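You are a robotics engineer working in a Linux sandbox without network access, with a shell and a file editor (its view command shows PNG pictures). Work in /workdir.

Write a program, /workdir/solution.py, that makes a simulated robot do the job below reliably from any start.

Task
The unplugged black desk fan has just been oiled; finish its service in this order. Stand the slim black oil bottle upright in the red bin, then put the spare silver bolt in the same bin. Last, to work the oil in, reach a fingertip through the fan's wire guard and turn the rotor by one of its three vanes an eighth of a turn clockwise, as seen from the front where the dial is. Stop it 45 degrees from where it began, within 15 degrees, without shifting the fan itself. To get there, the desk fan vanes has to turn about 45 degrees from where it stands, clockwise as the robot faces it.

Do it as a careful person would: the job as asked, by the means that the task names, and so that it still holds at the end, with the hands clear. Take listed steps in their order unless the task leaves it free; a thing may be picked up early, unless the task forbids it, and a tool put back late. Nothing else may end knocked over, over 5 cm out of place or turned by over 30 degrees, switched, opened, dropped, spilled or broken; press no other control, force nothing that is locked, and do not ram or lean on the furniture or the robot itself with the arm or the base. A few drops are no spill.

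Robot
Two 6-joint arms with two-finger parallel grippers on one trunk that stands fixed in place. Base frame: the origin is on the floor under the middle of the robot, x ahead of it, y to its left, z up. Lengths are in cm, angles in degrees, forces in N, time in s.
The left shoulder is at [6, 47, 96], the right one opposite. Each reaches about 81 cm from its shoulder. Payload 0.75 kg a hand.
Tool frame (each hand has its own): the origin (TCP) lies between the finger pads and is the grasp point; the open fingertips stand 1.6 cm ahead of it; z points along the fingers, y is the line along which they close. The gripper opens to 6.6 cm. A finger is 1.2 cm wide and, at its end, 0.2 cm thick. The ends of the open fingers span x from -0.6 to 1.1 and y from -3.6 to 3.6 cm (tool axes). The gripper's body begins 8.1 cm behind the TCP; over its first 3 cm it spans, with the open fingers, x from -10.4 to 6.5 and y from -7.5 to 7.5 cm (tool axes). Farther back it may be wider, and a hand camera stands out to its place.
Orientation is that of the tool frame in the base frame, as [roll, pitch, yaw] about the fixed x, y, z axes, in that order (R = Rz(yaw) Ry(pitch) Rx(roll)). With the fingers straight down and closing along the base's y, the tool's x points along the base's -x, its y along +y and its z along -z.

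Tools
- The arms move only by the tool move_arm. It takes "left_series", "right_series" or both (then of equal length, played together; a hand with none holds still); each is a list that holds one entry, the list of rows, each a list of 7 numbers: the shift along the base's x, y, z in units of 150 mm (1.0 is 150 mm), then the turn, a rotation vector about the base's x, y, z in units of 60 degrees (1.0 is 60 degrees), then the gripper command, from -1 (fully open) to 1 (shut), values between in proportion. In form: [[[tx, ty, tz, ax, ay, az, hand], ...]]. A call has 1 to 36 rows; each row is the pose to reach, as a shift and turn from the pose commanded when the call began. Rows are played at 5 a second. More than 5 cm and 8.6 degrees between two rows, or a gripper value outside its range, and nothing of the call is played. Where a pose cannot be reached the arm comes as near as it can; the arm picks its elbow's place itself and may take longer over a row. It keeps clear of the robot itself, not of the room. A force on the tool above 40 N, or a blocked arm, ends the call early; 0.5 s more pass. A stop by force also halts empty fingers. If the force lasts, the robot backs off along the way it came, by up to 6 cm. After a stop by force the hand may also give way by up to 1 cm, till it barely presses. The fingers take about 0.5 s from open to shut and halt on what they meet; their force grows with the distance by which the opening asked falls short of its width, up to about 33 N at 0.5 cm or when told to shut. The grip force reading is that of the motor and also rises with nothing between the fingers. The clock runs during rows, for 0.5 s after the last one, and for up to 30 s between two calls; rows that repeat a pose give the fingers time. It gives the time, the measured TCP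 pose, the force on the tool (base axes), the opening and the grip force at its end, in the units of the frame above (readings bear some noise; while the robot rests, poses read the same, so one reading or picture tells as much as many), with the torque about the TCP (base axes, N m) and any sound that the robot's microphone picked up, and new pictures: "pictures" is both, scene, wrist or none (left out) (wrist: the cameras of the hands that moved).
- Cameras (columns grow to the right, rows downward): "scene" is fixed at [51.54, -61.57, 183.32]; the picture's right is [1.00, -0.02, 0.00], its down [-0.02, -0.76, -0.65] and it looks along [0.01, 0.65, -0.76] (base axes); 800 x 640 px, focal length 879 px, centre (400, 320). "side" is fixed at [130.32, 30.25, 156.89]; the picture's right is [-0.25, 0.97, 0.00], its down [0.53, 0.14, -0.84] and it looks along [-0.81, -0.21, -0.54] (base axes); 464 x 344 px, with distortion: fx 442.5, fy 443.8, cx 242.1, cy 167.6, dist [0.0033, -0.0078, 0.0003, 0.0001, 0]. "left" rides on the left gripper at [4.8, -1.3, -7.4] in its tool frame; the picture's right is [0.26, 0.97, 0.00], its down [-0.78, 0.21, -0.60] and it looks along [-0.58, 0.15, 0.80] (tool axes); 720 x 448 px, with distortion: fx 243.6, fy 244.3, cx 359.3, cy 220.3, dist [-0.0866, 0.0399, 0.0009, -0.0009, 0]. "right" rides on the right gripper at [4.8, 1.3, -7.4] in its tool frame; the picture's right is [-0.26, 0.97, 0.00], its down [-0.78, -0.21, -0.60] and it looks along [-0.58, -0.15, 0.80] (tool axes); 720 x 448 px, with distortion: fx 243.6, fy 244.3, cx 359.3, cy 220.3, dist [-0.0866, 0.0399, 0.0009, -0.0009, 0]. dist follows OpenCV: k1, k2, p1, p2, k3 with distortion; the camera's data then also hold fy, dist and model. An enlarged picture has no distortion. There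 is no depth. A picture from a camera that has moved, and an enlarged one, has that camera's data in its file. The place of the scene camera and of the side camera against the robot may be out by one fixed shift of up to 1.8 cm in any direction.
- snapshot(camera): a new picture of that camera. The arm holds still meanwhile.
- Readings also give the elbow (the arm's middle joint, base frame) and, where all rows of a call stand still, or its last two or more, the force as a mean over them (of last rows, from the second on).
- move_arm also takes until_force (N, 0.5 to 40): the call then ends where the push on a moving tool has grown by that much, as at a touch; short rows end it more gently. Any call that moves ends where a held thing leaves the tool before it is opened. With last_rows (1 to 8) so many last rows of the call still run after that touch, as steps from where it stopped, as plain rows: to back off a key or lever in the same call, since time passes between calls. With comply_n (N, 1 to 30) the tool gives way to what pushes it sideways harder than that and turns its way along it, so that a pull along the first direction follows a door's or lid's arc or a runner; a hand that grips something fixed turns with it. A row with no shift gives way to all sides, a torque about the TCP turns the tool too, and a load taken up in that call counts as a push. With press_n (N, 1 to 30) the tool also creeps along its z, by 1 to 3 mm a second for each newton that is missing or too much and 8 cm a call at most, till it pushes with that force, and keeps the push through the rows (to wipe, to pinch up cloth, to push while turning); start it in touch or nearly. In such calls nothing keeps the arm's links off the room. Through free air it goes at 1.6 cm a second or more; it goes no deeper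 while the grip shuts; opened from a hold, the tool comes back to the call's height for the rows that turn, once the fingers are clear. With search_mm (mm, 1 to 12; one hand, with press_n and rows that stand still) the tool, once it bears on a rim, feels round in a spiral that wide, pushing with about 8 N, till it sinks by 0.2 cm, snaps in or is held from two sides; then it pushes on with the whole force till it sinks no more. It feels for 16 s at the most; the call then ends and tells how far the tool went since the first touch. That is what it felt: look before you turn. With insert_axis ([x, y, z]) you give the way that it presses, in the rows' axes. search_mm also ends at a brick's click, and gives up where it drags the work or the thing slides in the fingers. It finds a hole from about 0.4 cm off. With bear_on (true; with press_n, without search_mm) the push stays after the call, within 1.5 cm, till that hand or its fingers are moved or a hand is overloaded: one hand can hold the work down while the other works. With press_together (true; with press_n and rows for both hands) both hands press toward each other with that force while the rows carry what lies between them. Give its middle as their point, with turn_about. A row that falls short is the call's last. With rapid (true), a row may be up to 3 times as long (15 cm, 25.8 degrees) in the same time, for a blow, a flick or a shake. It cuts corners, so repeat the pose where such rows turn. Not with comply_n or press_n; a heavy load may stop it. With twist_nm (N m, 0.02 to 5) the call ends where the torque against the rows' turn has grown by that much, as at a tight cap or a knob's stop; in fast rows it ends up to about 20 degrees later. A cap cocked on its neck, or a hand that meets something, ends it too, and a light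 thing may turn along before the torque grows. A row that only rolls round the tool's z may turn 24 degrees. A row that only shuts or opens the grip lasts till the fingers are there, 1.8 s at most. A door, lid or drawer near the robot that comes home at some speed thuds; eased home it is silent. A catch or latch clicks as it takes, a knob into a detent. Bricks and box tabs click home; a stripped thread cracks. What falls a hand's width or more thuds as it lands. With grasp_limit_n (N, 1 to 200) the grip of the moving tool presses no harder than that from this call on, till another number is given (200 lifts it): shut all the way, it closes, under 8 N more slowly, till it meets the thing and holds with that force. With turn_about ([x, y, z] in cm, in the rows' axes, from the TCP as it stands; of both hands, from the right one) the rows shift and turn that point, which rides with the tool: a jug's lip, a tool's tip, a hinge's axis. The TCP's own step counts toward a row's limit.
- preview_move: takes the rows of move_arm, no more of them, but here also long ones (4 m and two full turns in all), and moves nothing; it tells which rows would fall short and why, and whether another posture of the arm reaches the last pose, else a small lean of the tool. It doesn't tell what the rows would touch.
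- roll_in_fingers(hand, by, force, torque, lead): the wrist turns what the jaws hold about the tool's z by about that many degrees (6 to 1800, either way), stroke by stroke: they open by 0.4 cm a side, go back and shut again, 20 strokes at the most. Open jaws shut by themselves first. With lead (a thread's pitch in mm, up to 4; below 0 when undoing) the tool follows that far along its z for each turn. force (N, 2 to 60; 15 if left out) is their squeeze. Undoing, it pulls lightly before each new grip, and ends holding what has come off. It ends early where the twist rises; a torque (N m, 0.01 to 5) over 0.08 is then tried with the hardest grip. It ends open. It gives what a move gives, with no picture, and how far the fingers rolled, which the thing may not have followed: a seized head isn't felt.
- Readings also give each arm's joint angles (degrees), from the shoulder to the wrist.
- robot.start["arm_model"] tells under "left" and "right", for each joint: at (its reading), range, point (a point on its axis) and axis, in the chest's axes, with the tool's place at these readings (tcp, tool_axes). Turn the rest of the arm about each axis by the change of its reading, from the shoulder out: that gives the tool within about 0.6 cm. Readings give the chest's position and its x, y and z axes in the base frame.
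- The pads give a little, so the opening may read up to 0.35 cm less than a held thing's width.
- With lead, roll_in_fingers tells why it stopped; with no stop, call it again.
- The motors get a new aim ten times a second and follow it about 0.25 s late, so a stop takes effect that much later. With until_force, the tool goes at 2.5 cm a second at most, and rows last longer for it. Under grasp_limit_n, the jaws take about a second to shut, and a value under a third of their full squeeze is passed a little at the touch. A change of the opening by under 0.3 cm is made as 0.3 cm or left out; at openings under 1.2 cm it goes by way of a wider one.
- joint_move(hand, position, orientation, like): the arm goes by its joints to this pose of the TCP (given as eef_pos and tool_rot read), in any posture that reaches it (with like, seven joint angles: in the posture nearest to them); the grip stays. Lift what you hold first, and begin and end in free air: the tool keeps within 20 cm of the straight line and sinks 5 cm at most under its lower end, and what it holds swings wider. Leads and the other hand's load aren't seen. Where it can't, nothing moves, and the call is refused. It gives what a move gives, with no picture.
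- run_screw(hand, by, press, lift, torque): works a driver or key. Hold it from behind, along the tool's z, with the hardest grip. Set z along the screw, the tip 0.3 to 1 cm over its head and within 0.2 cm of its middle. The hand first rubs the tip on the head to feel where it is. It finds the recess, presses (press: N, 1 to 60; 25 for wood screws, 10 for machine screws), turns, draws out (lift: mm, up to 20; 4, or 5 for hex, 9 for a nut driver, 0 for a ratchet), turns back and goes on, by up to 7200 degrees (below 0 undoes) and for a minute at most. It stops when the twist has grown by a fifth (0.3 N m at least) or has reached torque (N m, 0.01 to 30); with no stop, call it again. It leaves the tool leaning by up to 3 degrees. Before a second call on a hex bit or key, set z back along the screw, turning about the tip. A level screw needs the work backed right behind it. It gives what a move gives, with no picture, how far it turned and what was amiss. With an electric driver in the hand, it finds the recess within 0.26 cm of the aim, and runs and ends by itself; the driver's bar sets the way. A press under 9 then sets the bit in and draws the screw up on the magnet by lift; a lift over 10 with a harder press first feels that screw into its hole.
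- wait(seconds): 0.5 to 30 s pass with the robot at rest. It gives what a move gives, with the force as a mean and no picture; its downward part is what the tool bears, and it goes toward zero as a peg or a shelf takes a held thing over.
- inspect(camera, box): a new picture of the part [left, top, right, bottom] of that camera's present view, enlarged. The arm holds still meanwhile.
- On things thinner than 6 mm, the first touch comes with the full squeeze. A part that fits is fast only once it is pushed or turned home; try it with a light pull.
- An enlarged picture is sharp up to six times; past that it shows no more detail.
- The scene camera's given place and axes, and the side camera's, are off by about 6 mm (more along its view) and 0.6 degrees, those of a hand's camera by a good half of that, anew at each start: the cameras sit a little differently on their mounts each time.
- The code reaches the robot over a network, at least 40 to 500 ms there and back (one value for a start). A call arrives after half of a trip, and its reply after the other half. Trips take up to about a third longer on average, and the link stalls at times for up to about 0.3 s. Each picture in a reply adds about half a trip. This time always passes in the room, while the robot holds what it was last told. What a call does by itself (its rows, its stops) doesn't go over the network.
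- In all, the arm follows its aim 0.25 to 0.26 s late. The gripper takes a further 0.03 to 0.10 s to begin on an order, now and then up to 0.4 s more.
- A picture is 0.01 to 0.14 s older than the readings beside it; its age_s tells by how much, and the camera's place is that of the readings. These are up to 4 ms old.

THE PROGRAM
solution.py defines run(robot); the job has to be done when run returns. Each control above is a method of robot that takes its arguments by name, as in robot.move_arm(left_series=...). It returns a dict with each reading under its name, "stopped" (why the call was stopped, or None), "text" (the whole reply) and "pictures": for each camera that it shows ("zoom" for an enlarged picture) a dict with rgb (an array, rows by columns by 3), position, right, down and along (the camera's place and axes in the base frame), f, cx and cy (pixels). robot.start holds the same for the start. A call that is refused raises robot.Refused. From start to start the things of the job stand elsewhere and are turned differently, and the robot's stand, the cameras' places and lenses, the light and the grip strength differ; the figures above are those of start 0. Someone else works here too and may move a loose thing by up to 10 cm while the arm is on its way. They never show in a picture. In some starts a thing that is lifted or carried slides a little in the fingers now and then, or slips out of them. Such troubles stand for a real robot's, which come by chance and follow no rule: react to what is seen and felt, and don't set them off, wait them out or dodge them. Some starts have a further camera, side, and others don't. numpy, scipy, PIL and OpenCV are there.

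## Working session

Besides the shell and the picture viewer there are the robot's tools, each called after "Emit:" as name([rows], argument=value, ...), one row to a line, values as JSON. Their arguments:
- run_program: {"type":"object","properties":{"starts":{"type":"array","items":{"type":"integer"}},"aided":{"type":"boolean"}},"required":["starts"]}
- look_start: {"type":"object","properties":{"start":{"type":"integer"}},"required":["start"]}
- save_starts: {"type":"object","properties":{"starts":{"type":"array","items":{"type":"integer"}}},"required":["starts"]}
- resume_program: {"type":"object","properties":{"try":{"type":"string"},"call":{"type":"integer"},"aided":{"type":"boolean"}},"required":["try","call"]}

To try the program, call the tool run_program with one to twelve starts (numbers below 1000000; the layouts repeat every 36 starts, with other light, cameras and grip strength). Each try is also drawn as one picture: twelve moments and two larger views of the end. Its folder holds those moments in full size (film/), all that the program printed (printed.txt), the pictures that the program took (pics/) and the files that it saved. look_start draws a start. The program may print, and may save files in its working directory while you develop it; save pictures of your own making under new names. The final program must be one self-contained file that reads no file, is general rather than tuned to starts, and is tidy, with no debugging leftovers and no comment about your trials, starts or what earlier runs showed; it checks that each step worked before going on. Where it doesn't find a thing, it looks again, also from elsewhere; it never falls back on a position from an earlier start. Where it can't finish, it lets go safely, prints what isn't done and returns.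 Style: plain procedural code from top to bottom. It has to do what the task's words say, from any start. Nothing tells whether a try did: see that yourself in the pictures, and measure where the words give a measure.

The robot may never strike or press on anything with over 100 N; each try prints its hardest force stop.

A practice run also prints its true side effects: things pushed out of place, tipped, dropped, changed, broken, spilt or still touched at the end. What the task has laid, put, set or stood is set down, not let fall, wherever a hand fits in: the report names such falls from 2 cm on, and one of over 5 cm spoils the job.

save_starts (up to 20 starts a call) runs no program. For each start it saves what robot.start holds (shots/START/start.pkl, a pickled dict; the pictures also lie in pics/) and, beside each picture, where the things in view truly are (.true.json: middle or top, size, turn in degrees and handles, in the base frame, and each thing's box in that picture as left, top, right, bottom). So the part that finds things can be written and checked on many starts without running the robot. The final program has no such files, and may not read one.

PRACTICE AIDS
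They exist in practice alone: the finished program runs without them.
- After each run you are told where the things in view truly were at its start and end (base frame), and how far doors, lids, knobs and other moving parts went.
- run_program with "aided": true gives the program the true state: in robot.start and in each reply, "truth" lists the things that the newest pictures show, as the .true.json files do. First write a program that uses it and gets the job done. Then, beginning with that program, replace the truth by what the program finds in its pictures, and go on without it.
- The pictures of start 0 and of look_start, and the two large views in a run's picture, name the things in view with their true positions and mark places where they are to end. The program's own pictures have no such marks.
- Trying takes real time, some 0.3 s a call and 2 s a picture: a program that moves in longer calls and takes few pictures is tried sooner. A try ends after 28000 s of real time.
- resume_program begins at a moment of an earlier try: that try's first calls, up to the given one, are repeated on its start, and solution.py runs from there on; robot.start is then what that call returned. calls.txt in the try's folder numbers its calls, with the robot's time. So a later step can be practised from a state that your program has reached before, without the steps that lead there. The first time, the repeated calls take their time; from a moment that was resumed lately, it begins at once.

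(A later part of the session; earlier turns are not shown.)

```bash
cd /workdir; ls; ls runs | tail -12; wc -l src/*; cat mk.sh
```

```text
__pycache__
dev
mk.sh
mont.py
old
ov.py
pics
runs
shots
solution.py
src
start0
tr.py
v
046_start3323
047_start3323
048_start3323
049_start3099
050_start3099
051_start3323
052_start2037
052_start2060
052_start2316
052_start3099
052_start3323
052_start35
  109 src/a_geom.py
  112 src/b_arm.py
  131 src/c_cam.py
   69 src/d_fan.py
  167 src/e_things.py
  246 src/f_plan.py
  141 src/g_look.py
   71 src/h_true.py
   79 src/h_xhold.py
  215 src/i_carry.py
  107 src/j_rotor.py
   37 src/z_run.py
 1484 total
#!/bin/bash
# builds solution.py; with an argument, appends that dev file
cd /workdir; cat src/[a-z]_*.py $@ > solution.py; python3 -m py_compile solution.py && wc -l solution.py
```

```bash
cd /workdir; for d in runs/052_*; do echo == $d; grep -E "hold|BACK|LOWER|PICK|PUT|STOP" $d/trace.txt | cut -c1-170 | head -70; done | head -330
```

```text
== runs/052_start2037
[37 200s]  hold first w 3.36 ax -138 turn -0.4 along -1.8->-1.8 d 0.2 tilt 0 true 0 [57.  -4.8 91.5] d[0.3 0.  0. ] f 7.4
[39 203s]  hold later w 3.36 ax -138 turn -1.9 along -1.8->-2.2 d 0.4 tilt 2 true 0 [57.2 -4.8 94.4] d[ 0.4 -0.   0.4] f 6.3
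[39 203s] PICK bottle right >  (array([-0.9,  0. , -1.2]), 'ax -138') w 3.36
[41 217s]  hold later w 3.36 ax -138 turn -1.0 along -1.8->-2.2 d 0.4 tilt 1 true 1 [56.6 -7.  97.1] d[ 0.3 -0.   0.4] f 6.8
[43 220s]  hold later w 3.36 ax -138 turn -0.3 along -1.8->-2.1 d 0.3 tilt 0 true 1 [56.4 -5.9 96.8] d[ 0.3 -0.   0.4] f 6.1
[45 224s]  hold later w 3.36 ax -138 turn -0.6 along -1.8->-2.2 d 0.4 tilt 1 true 0 [53.8 -0.2 95.8] d[0.3 0.1 0.4] f 6.8
[50 228s]  hold later w 3.36 ax -138 turn -0.8 along -1.8->-2.2 d 0.4 tilt 1 true 1 [54.  -0.3 94.9] d[ 0.3 -0.   0.5] f 6.8
[63 238s]  hold later w 3.36 ax -138 turn -1.6 along -1.8->-1.8 d 0.0 tilt 1 true 0 [54.  -0.  91.6] d[ 0.2 -0.   0. ] f 6.9
[63 238s] LOWER True
[66 244s] PUT bottle [54.  -0.  91.6] w 5.16
[80 303s]  hold first w 3.42 ax -157 turn 0.0 along 0.6->0.6 d 0.0 tilt 0 true 0 [54.1  0.1 91.5] d[ 0.3 -0.  -0. ] f 7.1
[82 306s]  hold later w 3.42 ax -157 turn -1.9 along 0.6->0.2 d 0.4 tilt 2 true 1 [54.2  0.1 93.8] d[0.4 0.  0.3] f 7.1
[82 306s] PICK bottle right   (array([0.8, 0. , 0.5]), 'ax -157') w 3.42
[84 319s]  hold later w 3.42 ax -157 turn -1.7 along 0.6->0.2 d 0.4 tilt 2 true 1 [56.3 -1.6 98.9] d[0.4 0.  0.3] f 7.0
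[86 323s]  hold later w 3.42 ax -157 turn -2.4 along 0.6->0.1 d 0.5 tilt 3 true 0 [ 56.8  -0.9 102.5] d[ 0.4 -0.   0.4] f 7.4
[88 326s]  hold later w 3.42 ax -157 turn -1.8 along 0.6->0.2 d 0.4 tilt 1 true 1 [ 65.   -5.2 102.4] d[ 0.4 -0.   0.2] f 7.0
[112 347s]  hold later w 3.42 ax -157 turn -2.4 along 0.6->0.2 d 0.4 tilt 2 true 0 [65.2 -5.1 95.2] d[ 0.3 -0.1  0.2] f 7.2
[125 357s]  hold later w 3.42 ax -157 turn -19.1 along 0.6->0.2 d 0.7 tilt 19 true 0 [64.7 -5.2 92.2] d[-0.3 -0.2  0.4] f 7.0
[125 357s] LOWER False
[127 362s]  hold later w 3.42 ax -176 turn 17.0 along 0.2->0.3 d 0.6 tilt 3 true 1 [ 65.1  -4.8 100.9] d[ 0.3 -0.   0.1] f 7.4
[129 372s]  hold later w 3.42 ax -159 turn 0.7 along 0.3->0.6 d 0.3 tilt 0 true 3 [ 57.7   1.3 103.7] d[0.5 0.1 0.5] f 6.5
[131 376s]  hold later w 3.42 ax -159 turn 3.3 along 0.3->1.0 d 0.7 tilt 3 true 4 [ 57.6   0.1 103.3] d[ 0.3 -0.  -0. ] f 6.1
[133 379s]  hold later w 3.42 ax -159 turn 2.6 along 0.3->1.0 d 0.6 tilt 3 true 5 [ 65.2  -5.4 101.4] d[ 0.4 -0.   0.1] f 6.2
[157 401s]  hold later w 3.42 ax -159 turn 3.6 along 0.3->1.2 d 0.8 tilt 4 true 4 [65.  -5.4 94.2] d[ 0.2 -0.  -0.1] f 6.4
[168 410s]  hold later w 3.42 ax -159 turn -34.3 along 0.3->0.2 d 0.8 tilt 33 true 3 [64.6 -5.5 93.1] d[-0.4 -0.2  1.2] f 6.3
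[168 410s] LOWER False
[170 414s]  hold later w 3.42 ax 167 turn 35.0 along 0.2->1.5 d 1.8 tilt 0 true 3 [65.1 -5.2 99.4] d[ 0.3 -0.1  0.1] f 6.4
[172 427s]  hold later w 3.42 ax -158 turn 2.2 along 1.5->1.5 d 0.0 tilt 5 true 6 [ 62.4  -1.3 103. ] d[ 0.4 -0.   0.1] f 6.4
[174 431s]  hold later w 3.42 ax -158 turn 2.2 along 1.5->1.5 d 0.0 tilt 5 true 5 [ 61.8  -1.5 103.4] d[ 0.3 -0.1  0.1] f 6.0
[176 434s]  hold later w 3.42 ax -158 turn 3.2 along 1.5->1.9 d 0.4 tilt 3 true 4 [ 64.   -4.8 101.6] d[ 0.2 -0.1 -0.1] f 6.1
[199 455s]  hold later w 3.42 ax -158 turn 3.6 along 1.5->2.1 d 0.6 tilt 4 true 4 [64.3 -5.1 94.5] d[ 0.2 -0.1 -0.3] f 6.3
[212 466s]  hold later w 3.42 ax -158 turn -3.4 along 1.5->1.8 d 0.3 tilt 2 true 4 [64.3 -4.9 91.9] d[ 0.1 -0.1 -0.1] f 6.6
[212 466s] LOWER True
[215 471s] PUT bottle [64.5 -4.9 92.2] w 5.22
[238 534s] PICK bolt right >  (array([ 0.1, -0. ,  1.2]), 'ax -27') w 0.84
[255 560s] LOWER True
[258 564s] PUT bolt [53.4  3.6 86.2] w 2.44
[280 627s] PICK bolt left >  (array([0.2, 0. , 1.5]), 'ax -29') w 0.84
[298 654s] LOWER True
[301 659s] PUT bolt [55.8 14.8 85.9] w 2.44
[324 722s] PICK bolt left   (array([ 1.7, -0. ,  0.9]), 'ax -18') w 0.84
[350 755s] LOWER True
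[353 760s] PUT bolt [63.7  0.6 89.7] w 2.44
== runs/052_start2060
[39 192s]  hold first w 3.37 ax -140 turn -0.1 along 0.0->0.1 d 0.4 tilt 0 true 0 [51.1 -5.2 91.4] d[ 0.4 -0.4 -0.1] f 4.9
[41 194s]  hold later w 3.37 ax -140 turn 0.0 along 0.1->0.1 d 0.1 tilt 0 true 0 [51.1 -5.3 93.9] d[ 0.4 -0.5 -0.2] f 4.9
[41 194s] PICK bottle right   (array([ 0.6,  0. , -0. ]), 'ax -140') w 3.37
[43 204s]  hold later w 3.33 ax -140 turn -2.1 along 0.1->-0.2 d 0.3 tilt 3 true 1 [ 57.2 -11.8  98.7] d[ 0.5 -0.3  0.2] f 3.8
[45 208s]  hold later w 3.33 ax -140 turn 0.5 along 0.1->0.1 d 0.2 tilt 0 true 0 [ 56.2  -8.5 101.9] d[ 0.4 -0.5 -0.1] f 3.9
[47 211s]  hold later w 3.33 ax -140 turn -0.5 along 0.1->-0.0 d 0.1 tilt 0 true 1 [ 58.5  -1.4 101.8] d[ 0.5 -0.4  0.1] f 3.8
[70 231s]  hold later w 3.32 ax -140 turn -0.3 along 0.1->0.0 d 0.1 tilt 0 true 1 [58.7 -1.2 95.1] d[ 0.5 -0.4  0. ] f 3.4
[83 242s]  hold later w 3.30 ax -140 turn 35.0 along 0.1->0.5 d 1.0 tilt 36 true 2 [59.2  0.  92.1] d[ 1.   0.3 -0.2] f 2.8
[83 242s] LOWER False
[85 247s]  hold later w 3.30 ax -105 turn -35.0 along 0.5->0.1 d 1.0 tilt 0 true 3 [ 58.8  -1.2 100.8] d[ 0.5 -0.4 -0.2] f 3.3
[87 259s]  hold later w 3.30 ax -140 turn -4.9 along 0.1->-0.2 d 0.3 tilt 3 true 1 [ 58.4  -0.1 103.1] d[ 0.5 -0.4  0.2] f 3.2
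[89 263s]  hold later w 3.30 ax -140 turn -4.3 along 0.1->-0.2 d 0.3 tilt 4 true 2 [ 58.   -0.5 101.9] d[ 0.5 -0.4  0.1] f 3.2
[91 266s]  hold later w 3.30 ax -140 turn -4.6 along 0.1->-0.2 d 0.3 tilt 5 true 3 [ 58.7  -1.3 101.8] d[ 0.6 -0.4  0.1] f 3.6
[113 286s]  hold later w 3.30 ax -140 turn -4.4 along 0.1->-0.1 d 0.3 tilt 4 true 3 [58.5 -1.2 95.5] d[ 0.4 -0.5  0.1] f 2.7
[127 297s]  hold later w 3.30 ax -140 turn 35.0 along 0.1->-0.4 d 0.8 tilt 36 true 1 [58.9 -0.6 92.3] d[ 0.8 -0.1  0.4] f 3.3
[127 297s] LOWER False
[129 302s]  hold later w 3.30 ax -105 turn -35.0 along -0.4->-0.0 d 0.7 tilt 1 true 2 [ 58.6  -1.3 100.9] d[ 0.5 -0.4 -0. ] f 3.0
[131 313s]  hold later w 3.30 ax -140 turn -2.5 along -0.0->-0.1 d 0.1 tilt 0 true 1 [ 57.1   0.2 103.1] d[ 0.5 -0.6  0.1] f 3.1
[133 316s]  hold later w 3.30 ax -140 turn -1.2 along -0.0->0.0 d 0.2 tilt 2 true 2 [ 57.    0.2 103.3] d[ 0.5 -0.6 -0. ] f 3.0
[135 320s]  hold later w 3.30 ax -140 turn -3.5 along -0.0->-0.3 d 0.3 tilt 3 true 1 [ 58.5  -1.2 101.7] d[ 0.6 -0.3  0.2] f 3.2
[156 338s]  hold later w 3.30 ax -140 turn -3.8 along -0.0->-0.3 d 0.3 tilt 3 true 0 [58.9 -1.1 97.2] d[ 0.6 -0.4  0.3] f 3.3
[156 338s] LOWER False
[158 341s]  hold later w 3.30 ax -140 turn -3.7 along -0.0->-0.3 d 0.3 tilt 4 true 1 [ 58.6  -1.4 101.5] d[ 0.6 -0.4  0.3] f 3.1
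[160 353s]  hold later w 3.30 ax -140 turn -2.2 along -0.0->-0.1 d 0.2 tilt 1 true 1 [ 58.5  -1.2 102.5] d[ 0.5 -0.4  0.1] f 3.7
[162 357s]  hold later w 3.30 ax -140 turn -2.6 along -0.0->-0.2 d 0.2 tilt 3 true 1 [ 58.5  -1.2 101.2] d[ 0.5 -0.4  0.1] f 3.1
[164 360s]  hold later w 3.30 ax -140 turn -0.7 along -0.0->0.0 d 0.2 tilt 1 true 1 [ 58.3  -1.5 101.1] d[ 0.5 -0.5 -0.1] f 3.2
[185 378s]  hold later w 3.30 ax -140 turn -5.4 along -0.0->-0.5 d 0.5 tilt 6 true 1 [58.6 -1.1 95.7] d[ 0.7 -0.3  0.5] f 3.1
[198 389s]  hold later w 3.30 ax -146 turn 35.0 along -0.5->-1.0 d 0.6 tilt 30 true 2 [58.8 -1.  92.8] d[ 0.7 -0.2  1. ] f 3.5
[198 389s] LOWER False
[200 393s]  hold later w 3.28 ax -111 turn -33.5 along -1.0->-0.4 d 0.6 tilt 4 true 1 [ 58.6  -1.3 101.6] d[ 0.6 -0.3  0.4] f 6.0
[202 407s]  hold later w 3.21 ax -144 turn 3.0 along -0.4->0.1 d 0.7 tilt 3 true 4 [ 56.7   0.3 103. ] d[ 0.5 -0.4  0. ] f 3.8
[204 410s]  hold later w 3.21 ax -144 turn 2.7 along -0.4->-0.0 d 0.7 tilt 4 true 5 [ 56.6   1.  103.8] d[ 0.5 -0.5  0.1] f 3.2
[206 414s]  hold later w 3.21 ax -144 turn 3.0 along -0.4->0.0 d 0.7 tilt 3 true 4 [ 59.3  -0.3 100.7] d[ 0.5 -0.5  0.1] f 4.1
[228 433s]  hold later w 3.21 ax -144 turn 3.4 along -0.4->0.0 d 0.7 tilt 4 true 4 [59.8 -0.2 95.1] d[ 0.5 -0.5  0.1] f 3.8
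[241 444s]  hold later w 3.21 ax -144 turn 35.0 along -0.4->0.4 d 0.9 tilt 37 true 4 [60.3  0.9 92. ] d[ 1.1  0.4 -0.1] f 3.7
[241 444s] LOWER False
[243 448s]  hold later w 3.21 ax -109 turn -35.0 along 0.4->-0.1 d 1.0 tilt 1 true 1 [59.6 -0.1 99.8] d[ 0.6 -0.4  0.2] f 4.1
[245 459s]  hold later w 3.21 ax -144 turn 2.0 along -0.1->0.6 d 0.8 tilt 2 true 2 [ 56.3  -2.8 104.1] d[ 0.4 -0.5 -0.1] f 3.6
[247 462s]  hold later w 3.21 ax -144 turn -0.2 along -0.1->0.4 d 0.5 tilt 0 true 2 [ 56.2  -3.4 103.9] d[ 0.5 -0.5  0.1] f 4.0
[249 466s]  hold later w 3.21 ax -144 turn 1.5 along -0.1->0.5 d 0.7 tilt 2 true 3 [ 58.3  -1.8 101. ] d[ 0.5 -0.6 -0.1] f 4.1
[272 487s]  hold later w 3.21 ax -144 turn 1.7 along -0.1->0.6 d 0.8 tilt 3 true 3 [58.6 -1.4 95.3] d[ 0.4 -0.6 -0.1] f 3.6
[287 499s]  hold later w 3.21 ax -144 turn 35.0 along -0.1->0.6 d 1.2 tilt 37 true 2 [59.3 -0.2 92.1] d[1.1 0.6 0. ] f 3.1
[287 499s] LOWER False
[289 503s]  hold later w 3.21 ax -109 turn -35.0 along 0.6->0.8 d 1.1 tilt 1 true 1 [58.5 -1.6 99.6] d[ 0.5 -0.4  0. ] f 3.8
[291 519s]  hold later w 3.21 ax -144 turn 0.2 along 0.8->0.9 d 0.3 tilt 1 true 1 [ 56.1  -7.8 103.5] d[ 0.4 -0.6 -0.2] f 3.6
[293 523s]  hold later w 3.21 ax -144 turn -0.7 along 0.8->0.9 d 0.3 tilt 1 true 1 [ 56.7 -13.   97.7] d[ 0.3 -0.6 -0.2] f 3.6
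[295 526s]  hold later w 3.21 ax -144 turn 0.1 along 0.8->1.4 d 0.7 tilt 0 true 1 [ 55.3 -15.2  94.6] d[ 0.3 -0.5 -0.2] f 4.1
[299 530s]  hold later w 3.21 ax -144 turn -0.7 along 0.8->1.4 d 0.6 tilt 1 true 2 [ 55.4 -15.3  94.2] d[ 0.4 -0.5 -0.1] f 3.7
[311 540s]  hold later w 3.21 ax -144 turn 1.2 along 0.8->1.6 d 0.9 tilt 2 true 0 [ 55.5 -15.3  91.1] d[ 0.4 -0.6 -0.4] f 3.0
[311 540s] LOWER True
[314 546s] PUT bottle [ 55.5 -15.   91.9] w 5.19
[328 604s]  hold first w 3.44 ax -130 turn -0.9 along -1.8->-1.7 d 0.4 tilt 1 true 0 [ 55.6 -15.2  91.5] d[ 0.4 -0.6  0. ] f 4.0
[330 606s]  hold later w 3.43 ax -131 turn 6.0 along -1.7->0.6 d 2.4 tilt 5 true 4 [ 55.3 -15.2  91.5] d[ 0.3 -0.5 -0.1] f 4.0
[334 610s] BACK
[345 635s]  hold first w 3.44 ax -130 turn -1.0 along -1.8->-1.8 d 0.3 tilt 1 true 0 [ 56.2 -15.3  91.5] d[ 0.5 -0.5 -0. ] f 3.1
[347 638s]  hold later w 3.44 ax -131 turn -1.4 along -1.8->-2.1 d 0.3 tilt 3 true 0 [ 56.3 -15.6  94. ] d[ 0.6 -0.5  0.3] f 3.4
[347 638s] PICK bottle right >  (array([-0.6,  0. , -1.4]), 'ax -131') w 3.44
[349 653s]  hold later w 3.44 ax -131 turn -0.7 along -1.8->-2.0 d 0.2 tilt 1 true 1 [ 56.6 -14.4  96.9] d[ 0.6 -0.5  0.2] f 3.8
[351 657s]  hold later w 3.44 ax -131 turn 0.2 along -1.8->-2.2 d 0.4 tilt 1 true 2 [ 55.4 -13.9  96.3] d[ 0.4 -0.6  0.4] f 3.9
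[353 660s]  hold later w 3.44 ax -131 turn -0.7 along -1.8->-2.2 d 0.4 tilt 1 true 1 [51.8 -3.8 96.2] d[ 0.6 -0.5  0.4] f 3.5
[359 666s]  hold later w 3.44 ax -131 turn -0.0 along -1.8->-2.1 d 0.3 tilt 0 true 2 [51.8 -3.4 95.3] d[ 0.5 -0.5  0.4] f 3.7
[373 677s]  hold later w 3.44 ax -131 turn -0.8 along -1.8->-1.7 d 0.1 tilt 1 true 1 [51.8 -3.1 91.5] d[ 0.5 -0.5 -0.1] f 4.2
[373 677s] LOWER True
[376 682s] PUT bottle [51.8 -3.1 91.6] w 5.24
[390 742s]  hold first w 3.43 ax -144 turn 0.2 along -0.7->-0.8 d 0.2 tilt 0 true 0 [51.6 -2.9 91.5] d[ 0.2 -0.4  0. ] f 4.9
[392 745s]  hold later w 3.43 ax -144 turn -1.0 along -0.8->1.9 d 2.8 tilt 1 true 0 [51.8 -3.  91.5] d[-0.1 -0.4 -0.1] f 4.6
[396 748s] BACK
[407 774s]  hold first w 3.44 ax -144 turn -0.0 along -0.9->-0.9 d 0.2 tilt 0 true 0 [52.1 -3.  91.6] d[ 0.3 -0.4  0.1] f 3.0
[409 776s]  hold later w 3.44 ax -144 turn -2.4 along -0.9->-1.2 d 0.4 tilt 3 true 0 [52.2 -3.  94.4] d[ 0.4 -0.4  0.4] f 3.7
[409 776s] PICK bottle left   (array([-0.3,  0. , -0.5]), 'ax -144') w 3.44
== runs/052_start2316
[37 204s]  hold first w 3.42 ax -136 turn -0.8 along -0.9->-0.9 d 0.2 tilt 1 true 0 [55.4  0.3 91.5] d[-0.1 -0.2  0. ] f 4.6
[39 207s]  hold later w 3.42 ax -137 turn -1.0 along -0.9->-1.2 d 0.4 tilt 2 true 0 [55.5  0.3 94.1] d[ 0.  -0.4  0.4] f 4.7
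[39 207s] PICK bottle left   (array([-0.2,  0. , -0.6]), 'ax -137') w 3.42
[41 220s]  hold later w 3.42 ax -137 turn -2.5 along -0.9->-1.4 d 0.5 tilt 3 true 0 [57.   4.4 99.8] d[ 0.  -0.4  0.5] f 4.3
[43 224s]  hold later w 3.42 ax -137 turn -2.1 along -0.9->-1.3 d 0.5 tilt 2 true 1 [ 58.7  10.6 104.3] d[ 0.1 -0.4  0.5] f 4.0
[45 229s]  hold later w 3.42 ax -137 turn 0.1 along -0.9->-1.1 d 0.3 tilt 1 true 2 [ 65.1  22.  102.1] d[ 0.1 -0.3  0.4] f 4.1
[68 256s]  hold later w 3.33 ax -137 turn -2.0 along -0.9->-1.3 d 0.5 tilt 2 true 2 [64.9 21.9 95.3] d[ 0.1 -0.3  0.6] f 5.5
[81 270s]  hold later w 3.33 ax -137 turn -2.8 along -0.9->-1.0 d 0.2 tilt 2 true 0 [65.1 21.8 92.1] d[-0.1 -0.2  0.3] f 6.3
[81 270s] LOWER True
[84 277s] PUT bottle [65.2 21.8 92. ] w 5.22
[108 349s] PICK bolt right >  (array([-0.1,  0. ,  1. ]), 'ax -14') w 0.96
[109 359s] STOP stopped in row 1 (right hand): the held thing left the tool; the commanded pose is now the measured one time_s: 359.1 left_eef_pos: [37.63, 19.2, 116.69] 
[110 362s] PUT bolt None w 0.0
[134 435s] PICK bolt right > conf (array([-0.1, -0. ,  1. ]), 'ax -15') w 0.84
[151 468s] LOWER True
[154 474s] PUT bolt [53.4  2.9 86.1] w 2.46
[177 545s] PICK bolt left   (array([ 0.1, -0. ,  1.4]), 'ax -31') w 0.84
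[178 553s] STOP stopped in row 7 (left hand): the held thing left the tool; the commanded pose is now the measured one time_s: 552.9 left_eef_pos: [56.77, 4.96, 91.93] le
[179 555s] PUT bolt None w 0.0
[204 631s] PICK bolt left   (array([ 0.3, -0. ,  1.3]), 'ax -37') w 0.84
[235 676s] LOWER True
[238 682s] PUT bolt [60.7 15.5 87.2] w 2.43
== runs/052_start3099
[38 206s]  hold first w 3.40 ax -135 turn -0.9 along -1.8->-1.8 d 0.2 tilt 1 true 0 [ 52.5 -12.4  91.5] d[ 1.3  0.5 -0. ] f 6.1
[40 209s]  hold later w 3.40 ax -135 turn -0.9 along -1.8->-2.0 d 0.2 tilt 2 true 0 [ 52.5 -12.4  94.4] d[1.4 0.5 0.2] f 6.4
[40 209s] PICK bottle right >  (array([-0.8,  0. , -1.2]), 'ax -135') w 3.4
[42 226s]  hold later w 3.40 ax -135 turn 0.2 along -1.8->-1.9 d 0.1 tilt 1 true 2 [56.5 -9.2 96.8] d[1.3 0.6 0.2] f 6.3
[44 229s]  hold later w 3.40 ax -135 turn -0.8 along -1.8->-2.0 d 0.2 tilt 1 true 1 [56.5 -7.6 95.5] d[1.4 0.6 0.1] f 6.5
[46 233s]  hold later w 3.40 ax -135 turn -0.7 along -1.8->-2.0 d 0.2 tilt 1 true 2 [53.6 -1.9 95.8] d[1.4 0.7 0.2] f 6.2
[51 237s]  hold later w 3.40 ax -135 turn 0.3 along -1.8->-1.8 d 0.1 tilt 0 true 1 [53.6 -1.8 94.3] d[ 1.4  0.7 -0.2] f 6.3
[63 247s]  hold later w 3.33 ax -135 turn -1.7 along -1.8->-1.6 d 0.2 tilt 1 true 0 [53.6 -1.9 91.1] d[ 1.3  0.6 -0.4] f 4.6
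[63 247s] LOWER True
[66 253s] PUT bottle [53.7 -1.8 91.2] w 5.21
[80 312s]  hold first w 3.46 ax -135 turn 0.6 along -1.2->-1.2 d 0.2 tilt 1 true 0 [52.8 -1.8 91.4] d[ 0.4  0.6 -0.1] f 4.1
[82 315s]  hold later w 3.46 ax -135 turn -1.9 along -1.2->-1.7 d 0.6 tilt 2 true 1 [53.1 -1.8 94.1] d[0.7 0.5 0.4] f 4.1
[82 315s] PICK bottle left   (array([-0.4,  0. , -0.7]), 'ax -135') w 3.46
[84 328s]  hold later w 3.46 ax -135 turn -1.6 along -1.2->-1.7 d 0.6 tilt 1 true 0 [ 57.3   6.1 103. ] d[0.6 0.5 0.5] f 3.8
[86 332s]  hold later w 3.46 ax -135 turn -1.8 along -1.2->-1.7 d 0.6 tilt 2 true 1 [ 57.8  11.8 102.5] d[0.6 0.5 0.5] f 3.3
[88 335s]  hold later w 3.46 ax -135 turn -0.2 along -1.2->-1.7 d 0.5 tilt 1 true 1 [ 62.2  14.4 102.3] d[0.5 0.7 0.5] f 3.8
[111 356s]  hold later w 3.46 ax -135 turn 0.2 along -1.2->-1.7 d 0.5 tilt 0 true 0 [62.1 14.3 95. ] d[0.2 0.8 0.5] f 4.4
[123 367s]  hold later w 3.46 ax -135 turn -0.8 along -1.2->-1.7 d 0.5 tilt 0 true 0 [62.4 14.3 92. ] d[0.3 0.8 0.2] f 4.5
[123 367s] LOWER True
[126 372s] PUT bottle [62.3 14.3 91.5] w 5.15
[139 429s] PICK bolt right >  None w 3.4
[163 494s] PICK bolt right >  (array([ 0.3, -0. ,  1. ]), 'ax -175') w 0.82
[181 520s] LOWER True
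[184 526s] PUT bolt [52.5 -2.6 85.7] w 2.44
[207 591s] STOP stopped in row 6 (left hand): the held thing left the tool; the commanded pose is now the measured one time_s: 590.9 left_eef_pos: [50.39, -2.25, 89.3] le
[212 599s] PICK bolt left   None w 2.41
[234 663s] PICK bolt left  conf (array([-0.3,  0. ,  2. ]), 'ax 148') w 0.82
[266 701s] LOWER True
[269 707s] PUT bolt [56.5 13.3 86.8] w 2.44
== runs/052_start3323
[38 207s]  hold first w 3.19 ax -140 turn -0.5 along -1.9->-1.9 d 0.6 tilt 1 true 0 [ 52.7 -12.3  91.6] d[ 1.3 -0.2  0.1] f 4.2
[40 211s]  hold later w 3.19 ax -140 turn -1.5 along -1.9->-2.2 d 0.4 tilt 2 true 1 [ 52.6 -12.4  94.3] d[ 1.3 -0.2  0.4] f 4.5
[40 211s] PICK bottle right >  (array([-0.7,  0. , -1.5]), 'ax -140') w 3.19
[42 227s]  hold later w 3.19 ax -140 turn 1.7 along -1.9->-1.9 d 0.3 tilt 2 true 1 [ 56.2 -11.   99.9] d[ 1.6 -0.2 -0. ] f 3.9
[44 231s]  hold later w 3.19 ax -140 turn -0.8 along -1.9->-2.0 d 0.3 tilt 1 true 1 [55.9 -4.8 98.7] d[ 1.7 -0.1  0.2] f 4.1
[46 234s]  hold later w 3.19 ax -140 turn -2.6 along -1.9->-2.3 d 0.5 tilt 3 true 1 [54.3 -0.2 95.8] d[ 1.5 -0.2  0.5] f 4.3
[51 239s]  hold later w 3.19 ax -140 turn -2.5 along -1.9->-2.3 d 0.5 tilt 3 true 2 [54.2 -0.2 95.1] d[ 1.4 -0.1  0.5] f 4.0
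[64 252s]  hold later w 3.19 ax -140 turn -2.7 along -1.9->-2.0 d 0.2 tilt 2 true 0 [54.2 -0.2 91.7] d[ 1.3 -0.2  0.2] f 4.6
[64 252s] LOWER True
[67 258s] PUT bottle [54.2 -0.2 91.5] w 5.19
[81 319s]  hold first w 3.35 ax -139 turn -0.5 along -0.5->-0.5 d 0.3 tilt 0 true 0 [54.3  0.1 91.5] d[ 1.2 -0.1  0. ] f 7.0
[83 322s]  hold later w 3.35 ax -140 turn -2.3 along -0.5->-0.8 d 0.3 tilt 3 true 0 [54.5 -0.1 94.4] d[ 1.4 -0.3  0.3] f 7.3
[83 322s] PICK bottle left   (array([ 0.1,  0. , -0.3]), 'ax -140') w 3.35
[85 334s]  hold later w 3.35 ax -140 turn -2.3 along -0.5->-0.8 d 0.4 tilt 3 true 0 [58.2  4.7 99.2] d[ 1.5 -0.2  0.4] f 6.7
[87 337s]  hold later w 3.35 ax -140 turn -2.0 along -0.5->-0.8 d 0.3 tilt 2 true 1 [ 60.8  11.8 103.3] d[ 1.4 -0.2  0.3] f 6.9
[89 341s]  hold later w 3.35 ax -140 turn -3.2 along -0.5->-0.8 d 0.4 tilt 3 true 1 [ 70.3  22.  101.9] d[1.4 0.  0.4] f 6.7
[111 363s]  hold later w 3.35 ax -140 turn -3.2 along -0.5->-0.9 d 0.4 tilt 3 true 1 [70.4 22.1 95.3] d[ 1.4 -0.   0.5] f 6.7
[124 377s]  hold later w 3.19 ax -140 turn -4.3 along -0.5->-1.0 d 0.6 tilt 3 true 0 [70.2 21.9 92.4] d[1.4 0.  0.4] f 5.4
[124 377s] LOWER True
[127 383s] PUT bottle [70.5 22.  91.9] w 5.19
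[149 451s] PICK bolt right >  (array([-0.4,  0. ,  1.6]), 'ax 158') w 0.85
[167 480s] LOWER True
[170 485s] PUT bolt [53.5  4.5 86. ] w 2.44
[193 553s] PICK bolt left   (array([0.4, 0. , 1.1]), 'ax -30') w 0.85
[194 562s] STOP stopped in row 8 (left hand): the held thing left the tool; the commanded pose is now the measured one time_s: 561.6 left_eef_pos: [56.02, 5.89, 91.59] le
[195 564s] PUT bolt None w 0.0
[225 722s] STOP stopped in row 5 (left hand): the held thing left the tool; the commanded pose is now the measured one time_s: 721.5 left_eef_pos: [56.51, 4.52, 88.99] le
[230 730s] PICK bolt left   None w 2.41
[260 884s] PICK bolt left  conf (array([0.1, 0. , 1.4]), 'ax -35') w 0.83
[288 921s] LOWER True
[291 927s] PUT bolt [68.  13.4 86.6] w 2.43
== runs/052_start35
[37 202s]  hold first w 3.40 ax -143 turn -0.6 along -0.8->-0.9 d 0.3 tilt 1 true 0 [52.4 -5.  91.6] d[ 0.3 -0.4  0.1] f 6.9
[39 206s]  hold later w 3.40 ax -144 turn -0.3 along -0.9->-1.0 d 0.2 tilt 1 true 0 [52.5 -5.1 94.4] d[ 0.4 -0.6  0.2] f 7.1
[39 206s] PICK bottle left   (array([-0.2,  0. , -0.6]), 'ax -144') w 3.4
[41 218s]  hold later w 3.40 ax -144 turn -1.1 along -0.9->-1.1 d 0.3 tilt 2 true 0 [58.5  1.9 98.4] d[ 0.5 -0.5  0.2] f 6.8
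[43 222s]  hold later w 3.40 ax -144 turn -0.0 along -0.9->-1.0 d 0.2 tilt 0 true 1 [ 61.3   9.4 102.6] d[ 0.6 -0.5  0.2] f 6.9
[45 226s]  hold later w 3.40 ax -144 turn -0.0 along -0.9->-1.0 d 0.2 tilt 0 true 1 [ 69.4  17.7 101.7] d[ 0.7 -0.5  0.2] f 7.1
[67 250s]  hold later w 3.40 ax -144 turn -2.6 along -0.9->-1.0 d 0.2 tilt 3 true 1 [69.3 17.5 95. ] d[ 0.3 -0.5  0.2] f 7.0
[80 264s]  hold later w 3.40 ax -144 turn -4.3 along -0.9->-1.0 d 0.2 tilt 3 true 0 [69.6 17.3 92.2] d[ 0.3 -0.4  0.2] f 7.3
[80 264s] LOWER True
[83 270s] PUT bottle [69.7 17.3 92. ] w 5.2
[96 331s] PICK bolt right >  None w 3.4
[120 402s] PICK bolt right >  (array([-0.8, -0. ,  1.1]), 'ax 170') w 0.85
[138 435s] LOWER True
[141 441s] PUT bolt [53.5  3.5 85.8] w 2.42
[167 519s] PICK bolt left   None w 2.4
[190 590s] PICK bolt left   (array([ 0.5, -0. ,  1.1]), 'ax -34') w 0.85
[228 670s] LOWER True
[231 676s] PUT bolt [64.2 14.5 86.7] w 2.42
```

```bash
cd /workdir; cat src/h_xhold.py src/i_carry.py
```

```text
# ---------------------------------------------------------------- the hold on a thing

def holding(arm, name):
    low, high = RODS[name]["widths"]
    return low < arm["width"] < high


def held_pose(arm, hold):
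    p, R = arm["pose"]
    side = unit(np.cross(Y, hold[1]))
    return p + R @ hold[0], R @ np.column_stack([side, np.cross(hold[1], side), hold[1]])


def hold_of(arm, pose):
    """The hold on a thing at a pose, once the fingers have centred it."""
    p, R = arm["pose"]
    return R.T @ (pose[0] - p) * [1, 0, 1], unit(R.T @ pose[1][:, 2] * [1, 0, 1])


def flank_pixels(view, middle, axis):
    """The two halves of the bottle's outline in the picture of the hand that holds it, for many holds."""
    h, rim = np.linspace(-STANDING, STANDING, 40), np.array([0.1, 0.3, 0.55, 0.8])
    r = np.interp(h, *BOTTLE_PROFILE.T)
    height = ((view["position"] - middle) * axis).sum(-1, keepdims=True)
    toward = view["position"] - middle - height * axis
    a = np.degrees(np.arccos(np.clip((r + np.gradient(r, h) * (height - h)) / norm(toward)[:, None], -1, 1)))
    a = np.c_[a[:, :1] * rim, a, a[:, -1:] * rim[::-1] + 180 * (height > STANDING) * (1 - rim[::-1])]
    r, h = (np.pad(v, len(rim), "edge")[:, None] for v in (r, h))
    frame = np.stack([unit(toward), unit(np.cross(axis, toward)), axis], -1)
    return project(view, placed(r * heading(np.array([-a, a])) + h * Z, middle, frame))


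def see_hold(view, hold, shades, swing, slides, shifts):
    """The hold that fits the bottle's outline and its known shades (label 1, black -1), and the shades then seen.
    From the given hold it may have swung between the pads, slid along its axis and shifted across it."""
    maps = edge_maps(view["rgb"], view["free"])
    field = edge_field(maps, 3) + edge_field(maps, 1.5)
    grey = cv2.GaussianBlur(view["rgb"].max(2).astype(np.float32), (0, 0), 2)
    light = np.clip(8 * grey / np.float32(np.percentile(grey, 85)) - 3.5, -1, 1) * view["free"]
    low, high = np.transpose([(-swing, swing), slides, shifts, (-0.2, 0.2), (-0.03, 0.03)])
    grip, label, black = np.array(RODS["bottle"]["grip"]), np.maximum(shades, 0), np.maximum(-shades, 0)

    def holds(x):
        R = about(Y, x[:, 0])
        axis = R @ hold[1]
        middle = grip + R @ (hold[0] - grip) - x[:, [1]] * axis + x[:, [2]] * np.cross(Y, axis)
        return middle + x[:, [3]] * Y, axis + x[:, [4]] * Y

    def lightness(pixels):
        left, right = pixels[:, :, 4:30, None]
        return np.nan_to_num(sample(light, left + (right - left) * np.c_[np.linspace(0.05, 0.95, 10)]))

    def cost(x):
        pixels = flank_pixels(view, *holds(x))
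        normals = unit(np.gradient(pixels, axis=2) + 1e-9)[..., ::-1] * [-1, 1]
        a, b = (edge_response(field, *flank) for flank in zip(pixels, normals))
        seen = lightness(pixels)
        match = 2.2 * (label * seen).sum((1, 2)) / (10 + label.sum()) - 8 * (black * seen.clip(0)).mean((1, 2))
        return 0.7 * ((x / (high - low)) ** 2).sum(1) - (a + b + np.minimum(a, b)).mean(1) - match

    best = search(cost, (low + high) / 2, (high - low) / 2, 3000, 50)[0][:1]
    return tuple(v[0] for v in holds(best * [1, 1, 1, 0, 0])), lightness(flank_pixels(view, *holds(best)))


def has_slid(robot, arm, load):
    """Whether the load has left the fingers, or the bottle has slid or swung in them; its new hold is then noted."""
    if not holding(arm, load["name"]):
        take_reading(arm, robot.wait(seconds=1.5))
    if load["name"] == "bolt" or arm["width"] < EMPTY:
        return arm["width"] < EMPTY
    view, (middle, axis) = take_picture(robot, arm), load["hold"]
    reach = np.array((-4, 4) if holding(arm, "bottle") else (3, 6.8)) - (RODS["bottle"]["grip"] - middle) @ axis
    hold, _ = see_hold(view, load["hold"], load["shades"], 35, np.maximum(reach, (-0.5, 0.5)), (-0.75, 0.75))
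    slid = hold[1] @ axis < cosd(5) or norm(hold[0] - middle) > 1.2
    if slid:
        load["hold"] = hold
    return slid


# ---------------------------------------------------------------- bottle and bolt

def touch_down(robot, arm, pose, low):
    """Creep down toward a height over a pose. Returns the height at which the hand is held up, or None."""
    heights, stops, held_up = [arm["pose"][0][2] - pose[0][2]], 0, False
    for aim in np.linspace(heights[0], low, int(abs(heights[0] - low) / 0.4) + 2)[1:]:
        stops += not play(robot, arm, [inverse(arm, *raised(pose, aim))], learn=0)
        heights.append(arm["pose"][0][2] - pose[0][2])
        held_up = stops > 1 or (heights[-1] > aim + 1 and heights[-3:][0] - heights[-1] < 0.25)
        if held_up or arm["width"] < EMPTY:
            break
    play(robot, arm, [arm["q"]], learn=0, ease=True)
    return heights[-1] if held_up else None


def pinch_low(robot, arm, pose):
    """Narrow the fingers at a pose on the table. A leaning hand sinks meanwhile, to keep its lower fingertip down."""
    width = arm["width"]
    for opening, final in ((2.2, 2.2), (1.5, 0.8)):
        sink = 0.45 + abs(pose[1][2, 1]) * (width - final) / 2
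        play(robot, arm, [inverse(arm, *raised(pose, -sink))], opening=opening, hold=1, learn=0)


def let_go(robot, arm, name):
    """Open a little and draw back."""
    play(robot, arm, [arm["q"]], opening=max(arm["opening"], RODS[name]["opening"][0]), hold=3, learn=0)
    pose = arm["pose"]
    move(robot, arm, backed(name, pose, 4), step=0.7, learn=0)
    move(robot, arm, backed(name, pose, 12), step=1.5)


def route(plan):
    return plan["name"], plan["arm"]["hand"], plan["partner"] and plan["partner"]["hand"]


def choose_plan(arms, world, name, tried):
    """The best way to the bin: straight there, or by way of a spot on the table if both legs are then easier."""
    def burden(plan):
        return plan["cost"] + tried.count(route(plan))

    hinders = hindrance(arms, world, name)
    plans = [plan_carry(arm, world, name, hinders=hinders) for arm in arms.values()]
    for arm, partner, limit in (("right", "left", RODS[name]["easy"]), ("left", "left", 5), ("left", "right", 6)):
        if min(map(burden, plans)) > limit:
            relay = plan_carry(arms[arm], world, name, arms[partner])
            onward = plan_carry(arms[partner], {**world, name: relay["rest"]}, name, hinders=hinders)
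            plans.append({**relay, "cost": max(relay["cost"], onward["cost"]) + 0.3})
    return min((plan for plan in plans if plan["cost"] < BLOCKED), key=burden, default=None)


def still_there(robot, arm, world, name):
    """Find a thing more exactly with the hand's camera. False if it does not show where it was."""
    pose, score = refit(look(robot, arm), world, name, near(2.5, 20), 1500, shaded=True)
    if score < RODS[name]["near"] or norm(pose[0] - world[name][0]) > 2:
        return False
    world[name] = on_table(name, pose)
    return True


def reach_for(robot, plan, world, confirmed):
    """Close in on a thing look by look, till the fingers are round it. False if they do not get there.
    A thing whose place two surveys have 'confirmed' is taken even if the hand's own camera misses it."""
    arm, name, rod = plan["arm"], plan["name"], RODS[plan["name"]]

    def grip_pose(far=0):
        return backed(name, taking(arm, name, world[name][0], world[name][1][:, 2], *plan["grip"])[0], far)

    far, close = rod["looks"]
    arrived = travel(robot, arm, world, inverse(arm, *grip_pose(far)))
    if not (arrived and (still_there(robot, arm, world, name) or confirmed)):
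        return False
    ready = (move(robot, arm, grip_pose(close), step=1.2, opening=rod["opening"][1], grasp_limit_n=rod["squeeze"])
             and (still_there(robot, arm, world, name) or confirmed)
             and move(robot, arm, grip_pose(2), step=0.7))
    if ready and name == "bolt":
        height = touch_down(robot, arm, grip_pose(), -2) or 0
        ready = height < 0.7 + abs(arm["pose"][1][2, 1]) * arm["width"] / 2
        if ready:
            pinch_low(robot, arm, raised(grip_pose(), height))
    elif ready:
        ready = move(robot, arm, grip_pose(), step=0.5)
    if not ready:
        let_go(robot, arm, name)
    return ready


def grip(robot, arm, name, pose):
    """Shut the fingers on a thing at a pose. Returns the load, or None."""
    load = dict(name=name, hold=hold_of(arm, pose))
    play(robot, arm, [arm["q"]], opening=0, hold=5, learn=0)
    if not holding(arm, name):
        return None
    if name == "bottle":
        load["hold"], load["shades"] = see_hold(take_picture(robot, arm), load["hold"], 0, 2, (-0.1, 0.1), (-1.2, 1))
    return load


def put_back(robot, arm, load, pose):
    """Bring the load back to the pose from which it was lifted."""
    middle, frame = held_pose(arm, load["hold"])
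    R = aligning(frame[:, 2], pose[1][:, 2])
    touch_down(robot, arm, (pose[0] + R @ (arm["pose"][0] - middle), R @ arm["pose"][1]), -1)


def pick_up(robot, plan, world, confirmed):
    """Grip a thing and lift it. If it slides in the fingers, it is put back and gripped afresh. The load, or None."""
    arm, name = plan["arm"], plan["name"]
    for _ in range(5):
        if not reach_for(robot, plan, world, confirmed):
            break
        load, confirmed = grip(robot, arm, name, world[name]), False
        if load:
            move(robot, arm, raised(arm["pose"], 3), step=0.7, learn=0)
            if not has_slid(robot, arm, load):
                return load
        if not load or arm["width"] < EMPTY:
            let_go(robot, arm, name)
            break
        put_back(robot, arm, load, world[name])
        let_go(robot, arm, name)
    return None


def watch(robot, arms, shifts, arm):
    """What the other hand's camera and the fixed ones see of a hand at work."""
    return [look(robot, other) for other in arms.values() if other is not arm] + fixed_views(robot, shifts)


def bin_moved(views, shifts, world):
    """Whether the bin now stands elsewhere; if so, its new pose is noted."""
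    pose = find(views, {}, "bin", world["bin"])
    if pose is None:
        return False
    swing = wrap(turn_vector(pose[1] @ world["bin"][1].T)[2], 180)
    if norm(pose[0] - world["bin"][0]) < 1.2 and abs(swing) < 7:
        return False
    world.update(locate(views, world, shifts))
    return True


def lower(robot, arm, plan, load):
    """Lower the load to its spot, and tell whether it may be let go there.
    The gently held bottle gives way in the fingers on what it meets, so it is looked at below the rim and when down."""
    if load["name"] == "bolt":
        height = touch_down(robot, arm, plan["spot"], -3 if plan["partner"] else -1) or 0
        return plan["partner"] is not None or height < min(2.5, LONGEST_FALL - plan["fall"])
    for low in (3, -1):
        touch_down(robot, arm, plan["spot"], low)
        has_slid(robot, arm, load)
        middle, R = held_pose(arm, load["hold"])
        if arm["width"] < EMPTY or R[2, 2] < cosd(9) or middle[2] > TABLE + STANDING + max(low, 0) + 1.6:
            return False
    return True


def sink(robot, arm, name):
    """Take a held thing straight down to whatever is under it."""
    touch_down(robot, arm, arm["pose"], TABLE + RODS[name]["lowest"] - arm["pose"][0][2])


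def put_down(robot, arms, shifts, plan, world, load):
    """Carry the load to its spot and set it down, planning anew whenever it slides in the fingers.
    If the bin will not take it, it goes on the table."""
    arm, name = plan["arm"], load["name"]
    for partner in [plan["partner"]] * 6 + [arm] * 3:
        world.pop(name, None)
        if arm["width"] < EMPTY:
            return
        plan = plan_carry(arm, world, name, partner, load["hold"], hindrance(arms, world, name))
        if plan["cost"] > BLOCKED and partner is not arm:
            continue
        over = raised(plan["spot"], 4 if partner else RODS[name]["above"] - plan["gap"])
        if not travel(robot, arm, world, inverse(arm, *over), load):
            continue
        if partner is None and bin_moved(watch(robot, arms, shifts, arm), shifts, world):
            continue
        if lower(robot, arm, plan, load):
            break
        move(robot, arm, over, step=0.8, learn=0)
        has_slid(robot, arm, load)
    else:
        sink(robot, arm, name)
    world[name] = held_pose(arm, load["hold"])
    let_go(robot, arm, name)


def is_put_away(world, name):
    return in_bin(world, name) and (name == "bolt" or world[name][1][2, 2] > 0.9)


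def fill_bin(robot, arms, shifts, world):
    """Bring first the bottle, then the bolt into the bin, and see after each carry how the things stand."""
    tried, last_seen, in_doubt = [], np.zeros(3), False
    while True:
        survey(robot, arms, shifts, world, in_doubt)
        name = "bolt" if is_put_away(world, "bottle") else "bottle"
        if is_put_away(world, name):
            return
        for needed, words in (("bin", "red bin"), ("foot", "fan"), (name, name)):
            if needed not in world:
                raise Trouble("no camera shows the " + words)
        if len(tried) == 16:
            raise Trouble("the %s is still not in the bin after many tries" % name)
        plan = choose_plan(arms, world, name, tried)
        if plan is None and in_doubt:
            raise Trouble("neither arm has room to bring the %s to the bin" % name)
        in_doubt = plan is None
        if plan:
            tried.append(route(plan))
            confirmed, last_seen = norm(world[name][0] - last_seen) < 1, world[name][0]
            load = pick_up(robot, plan, world, confirmed)
            if load:
                put_down(robot, arms, shifts, plan, world, load)
```

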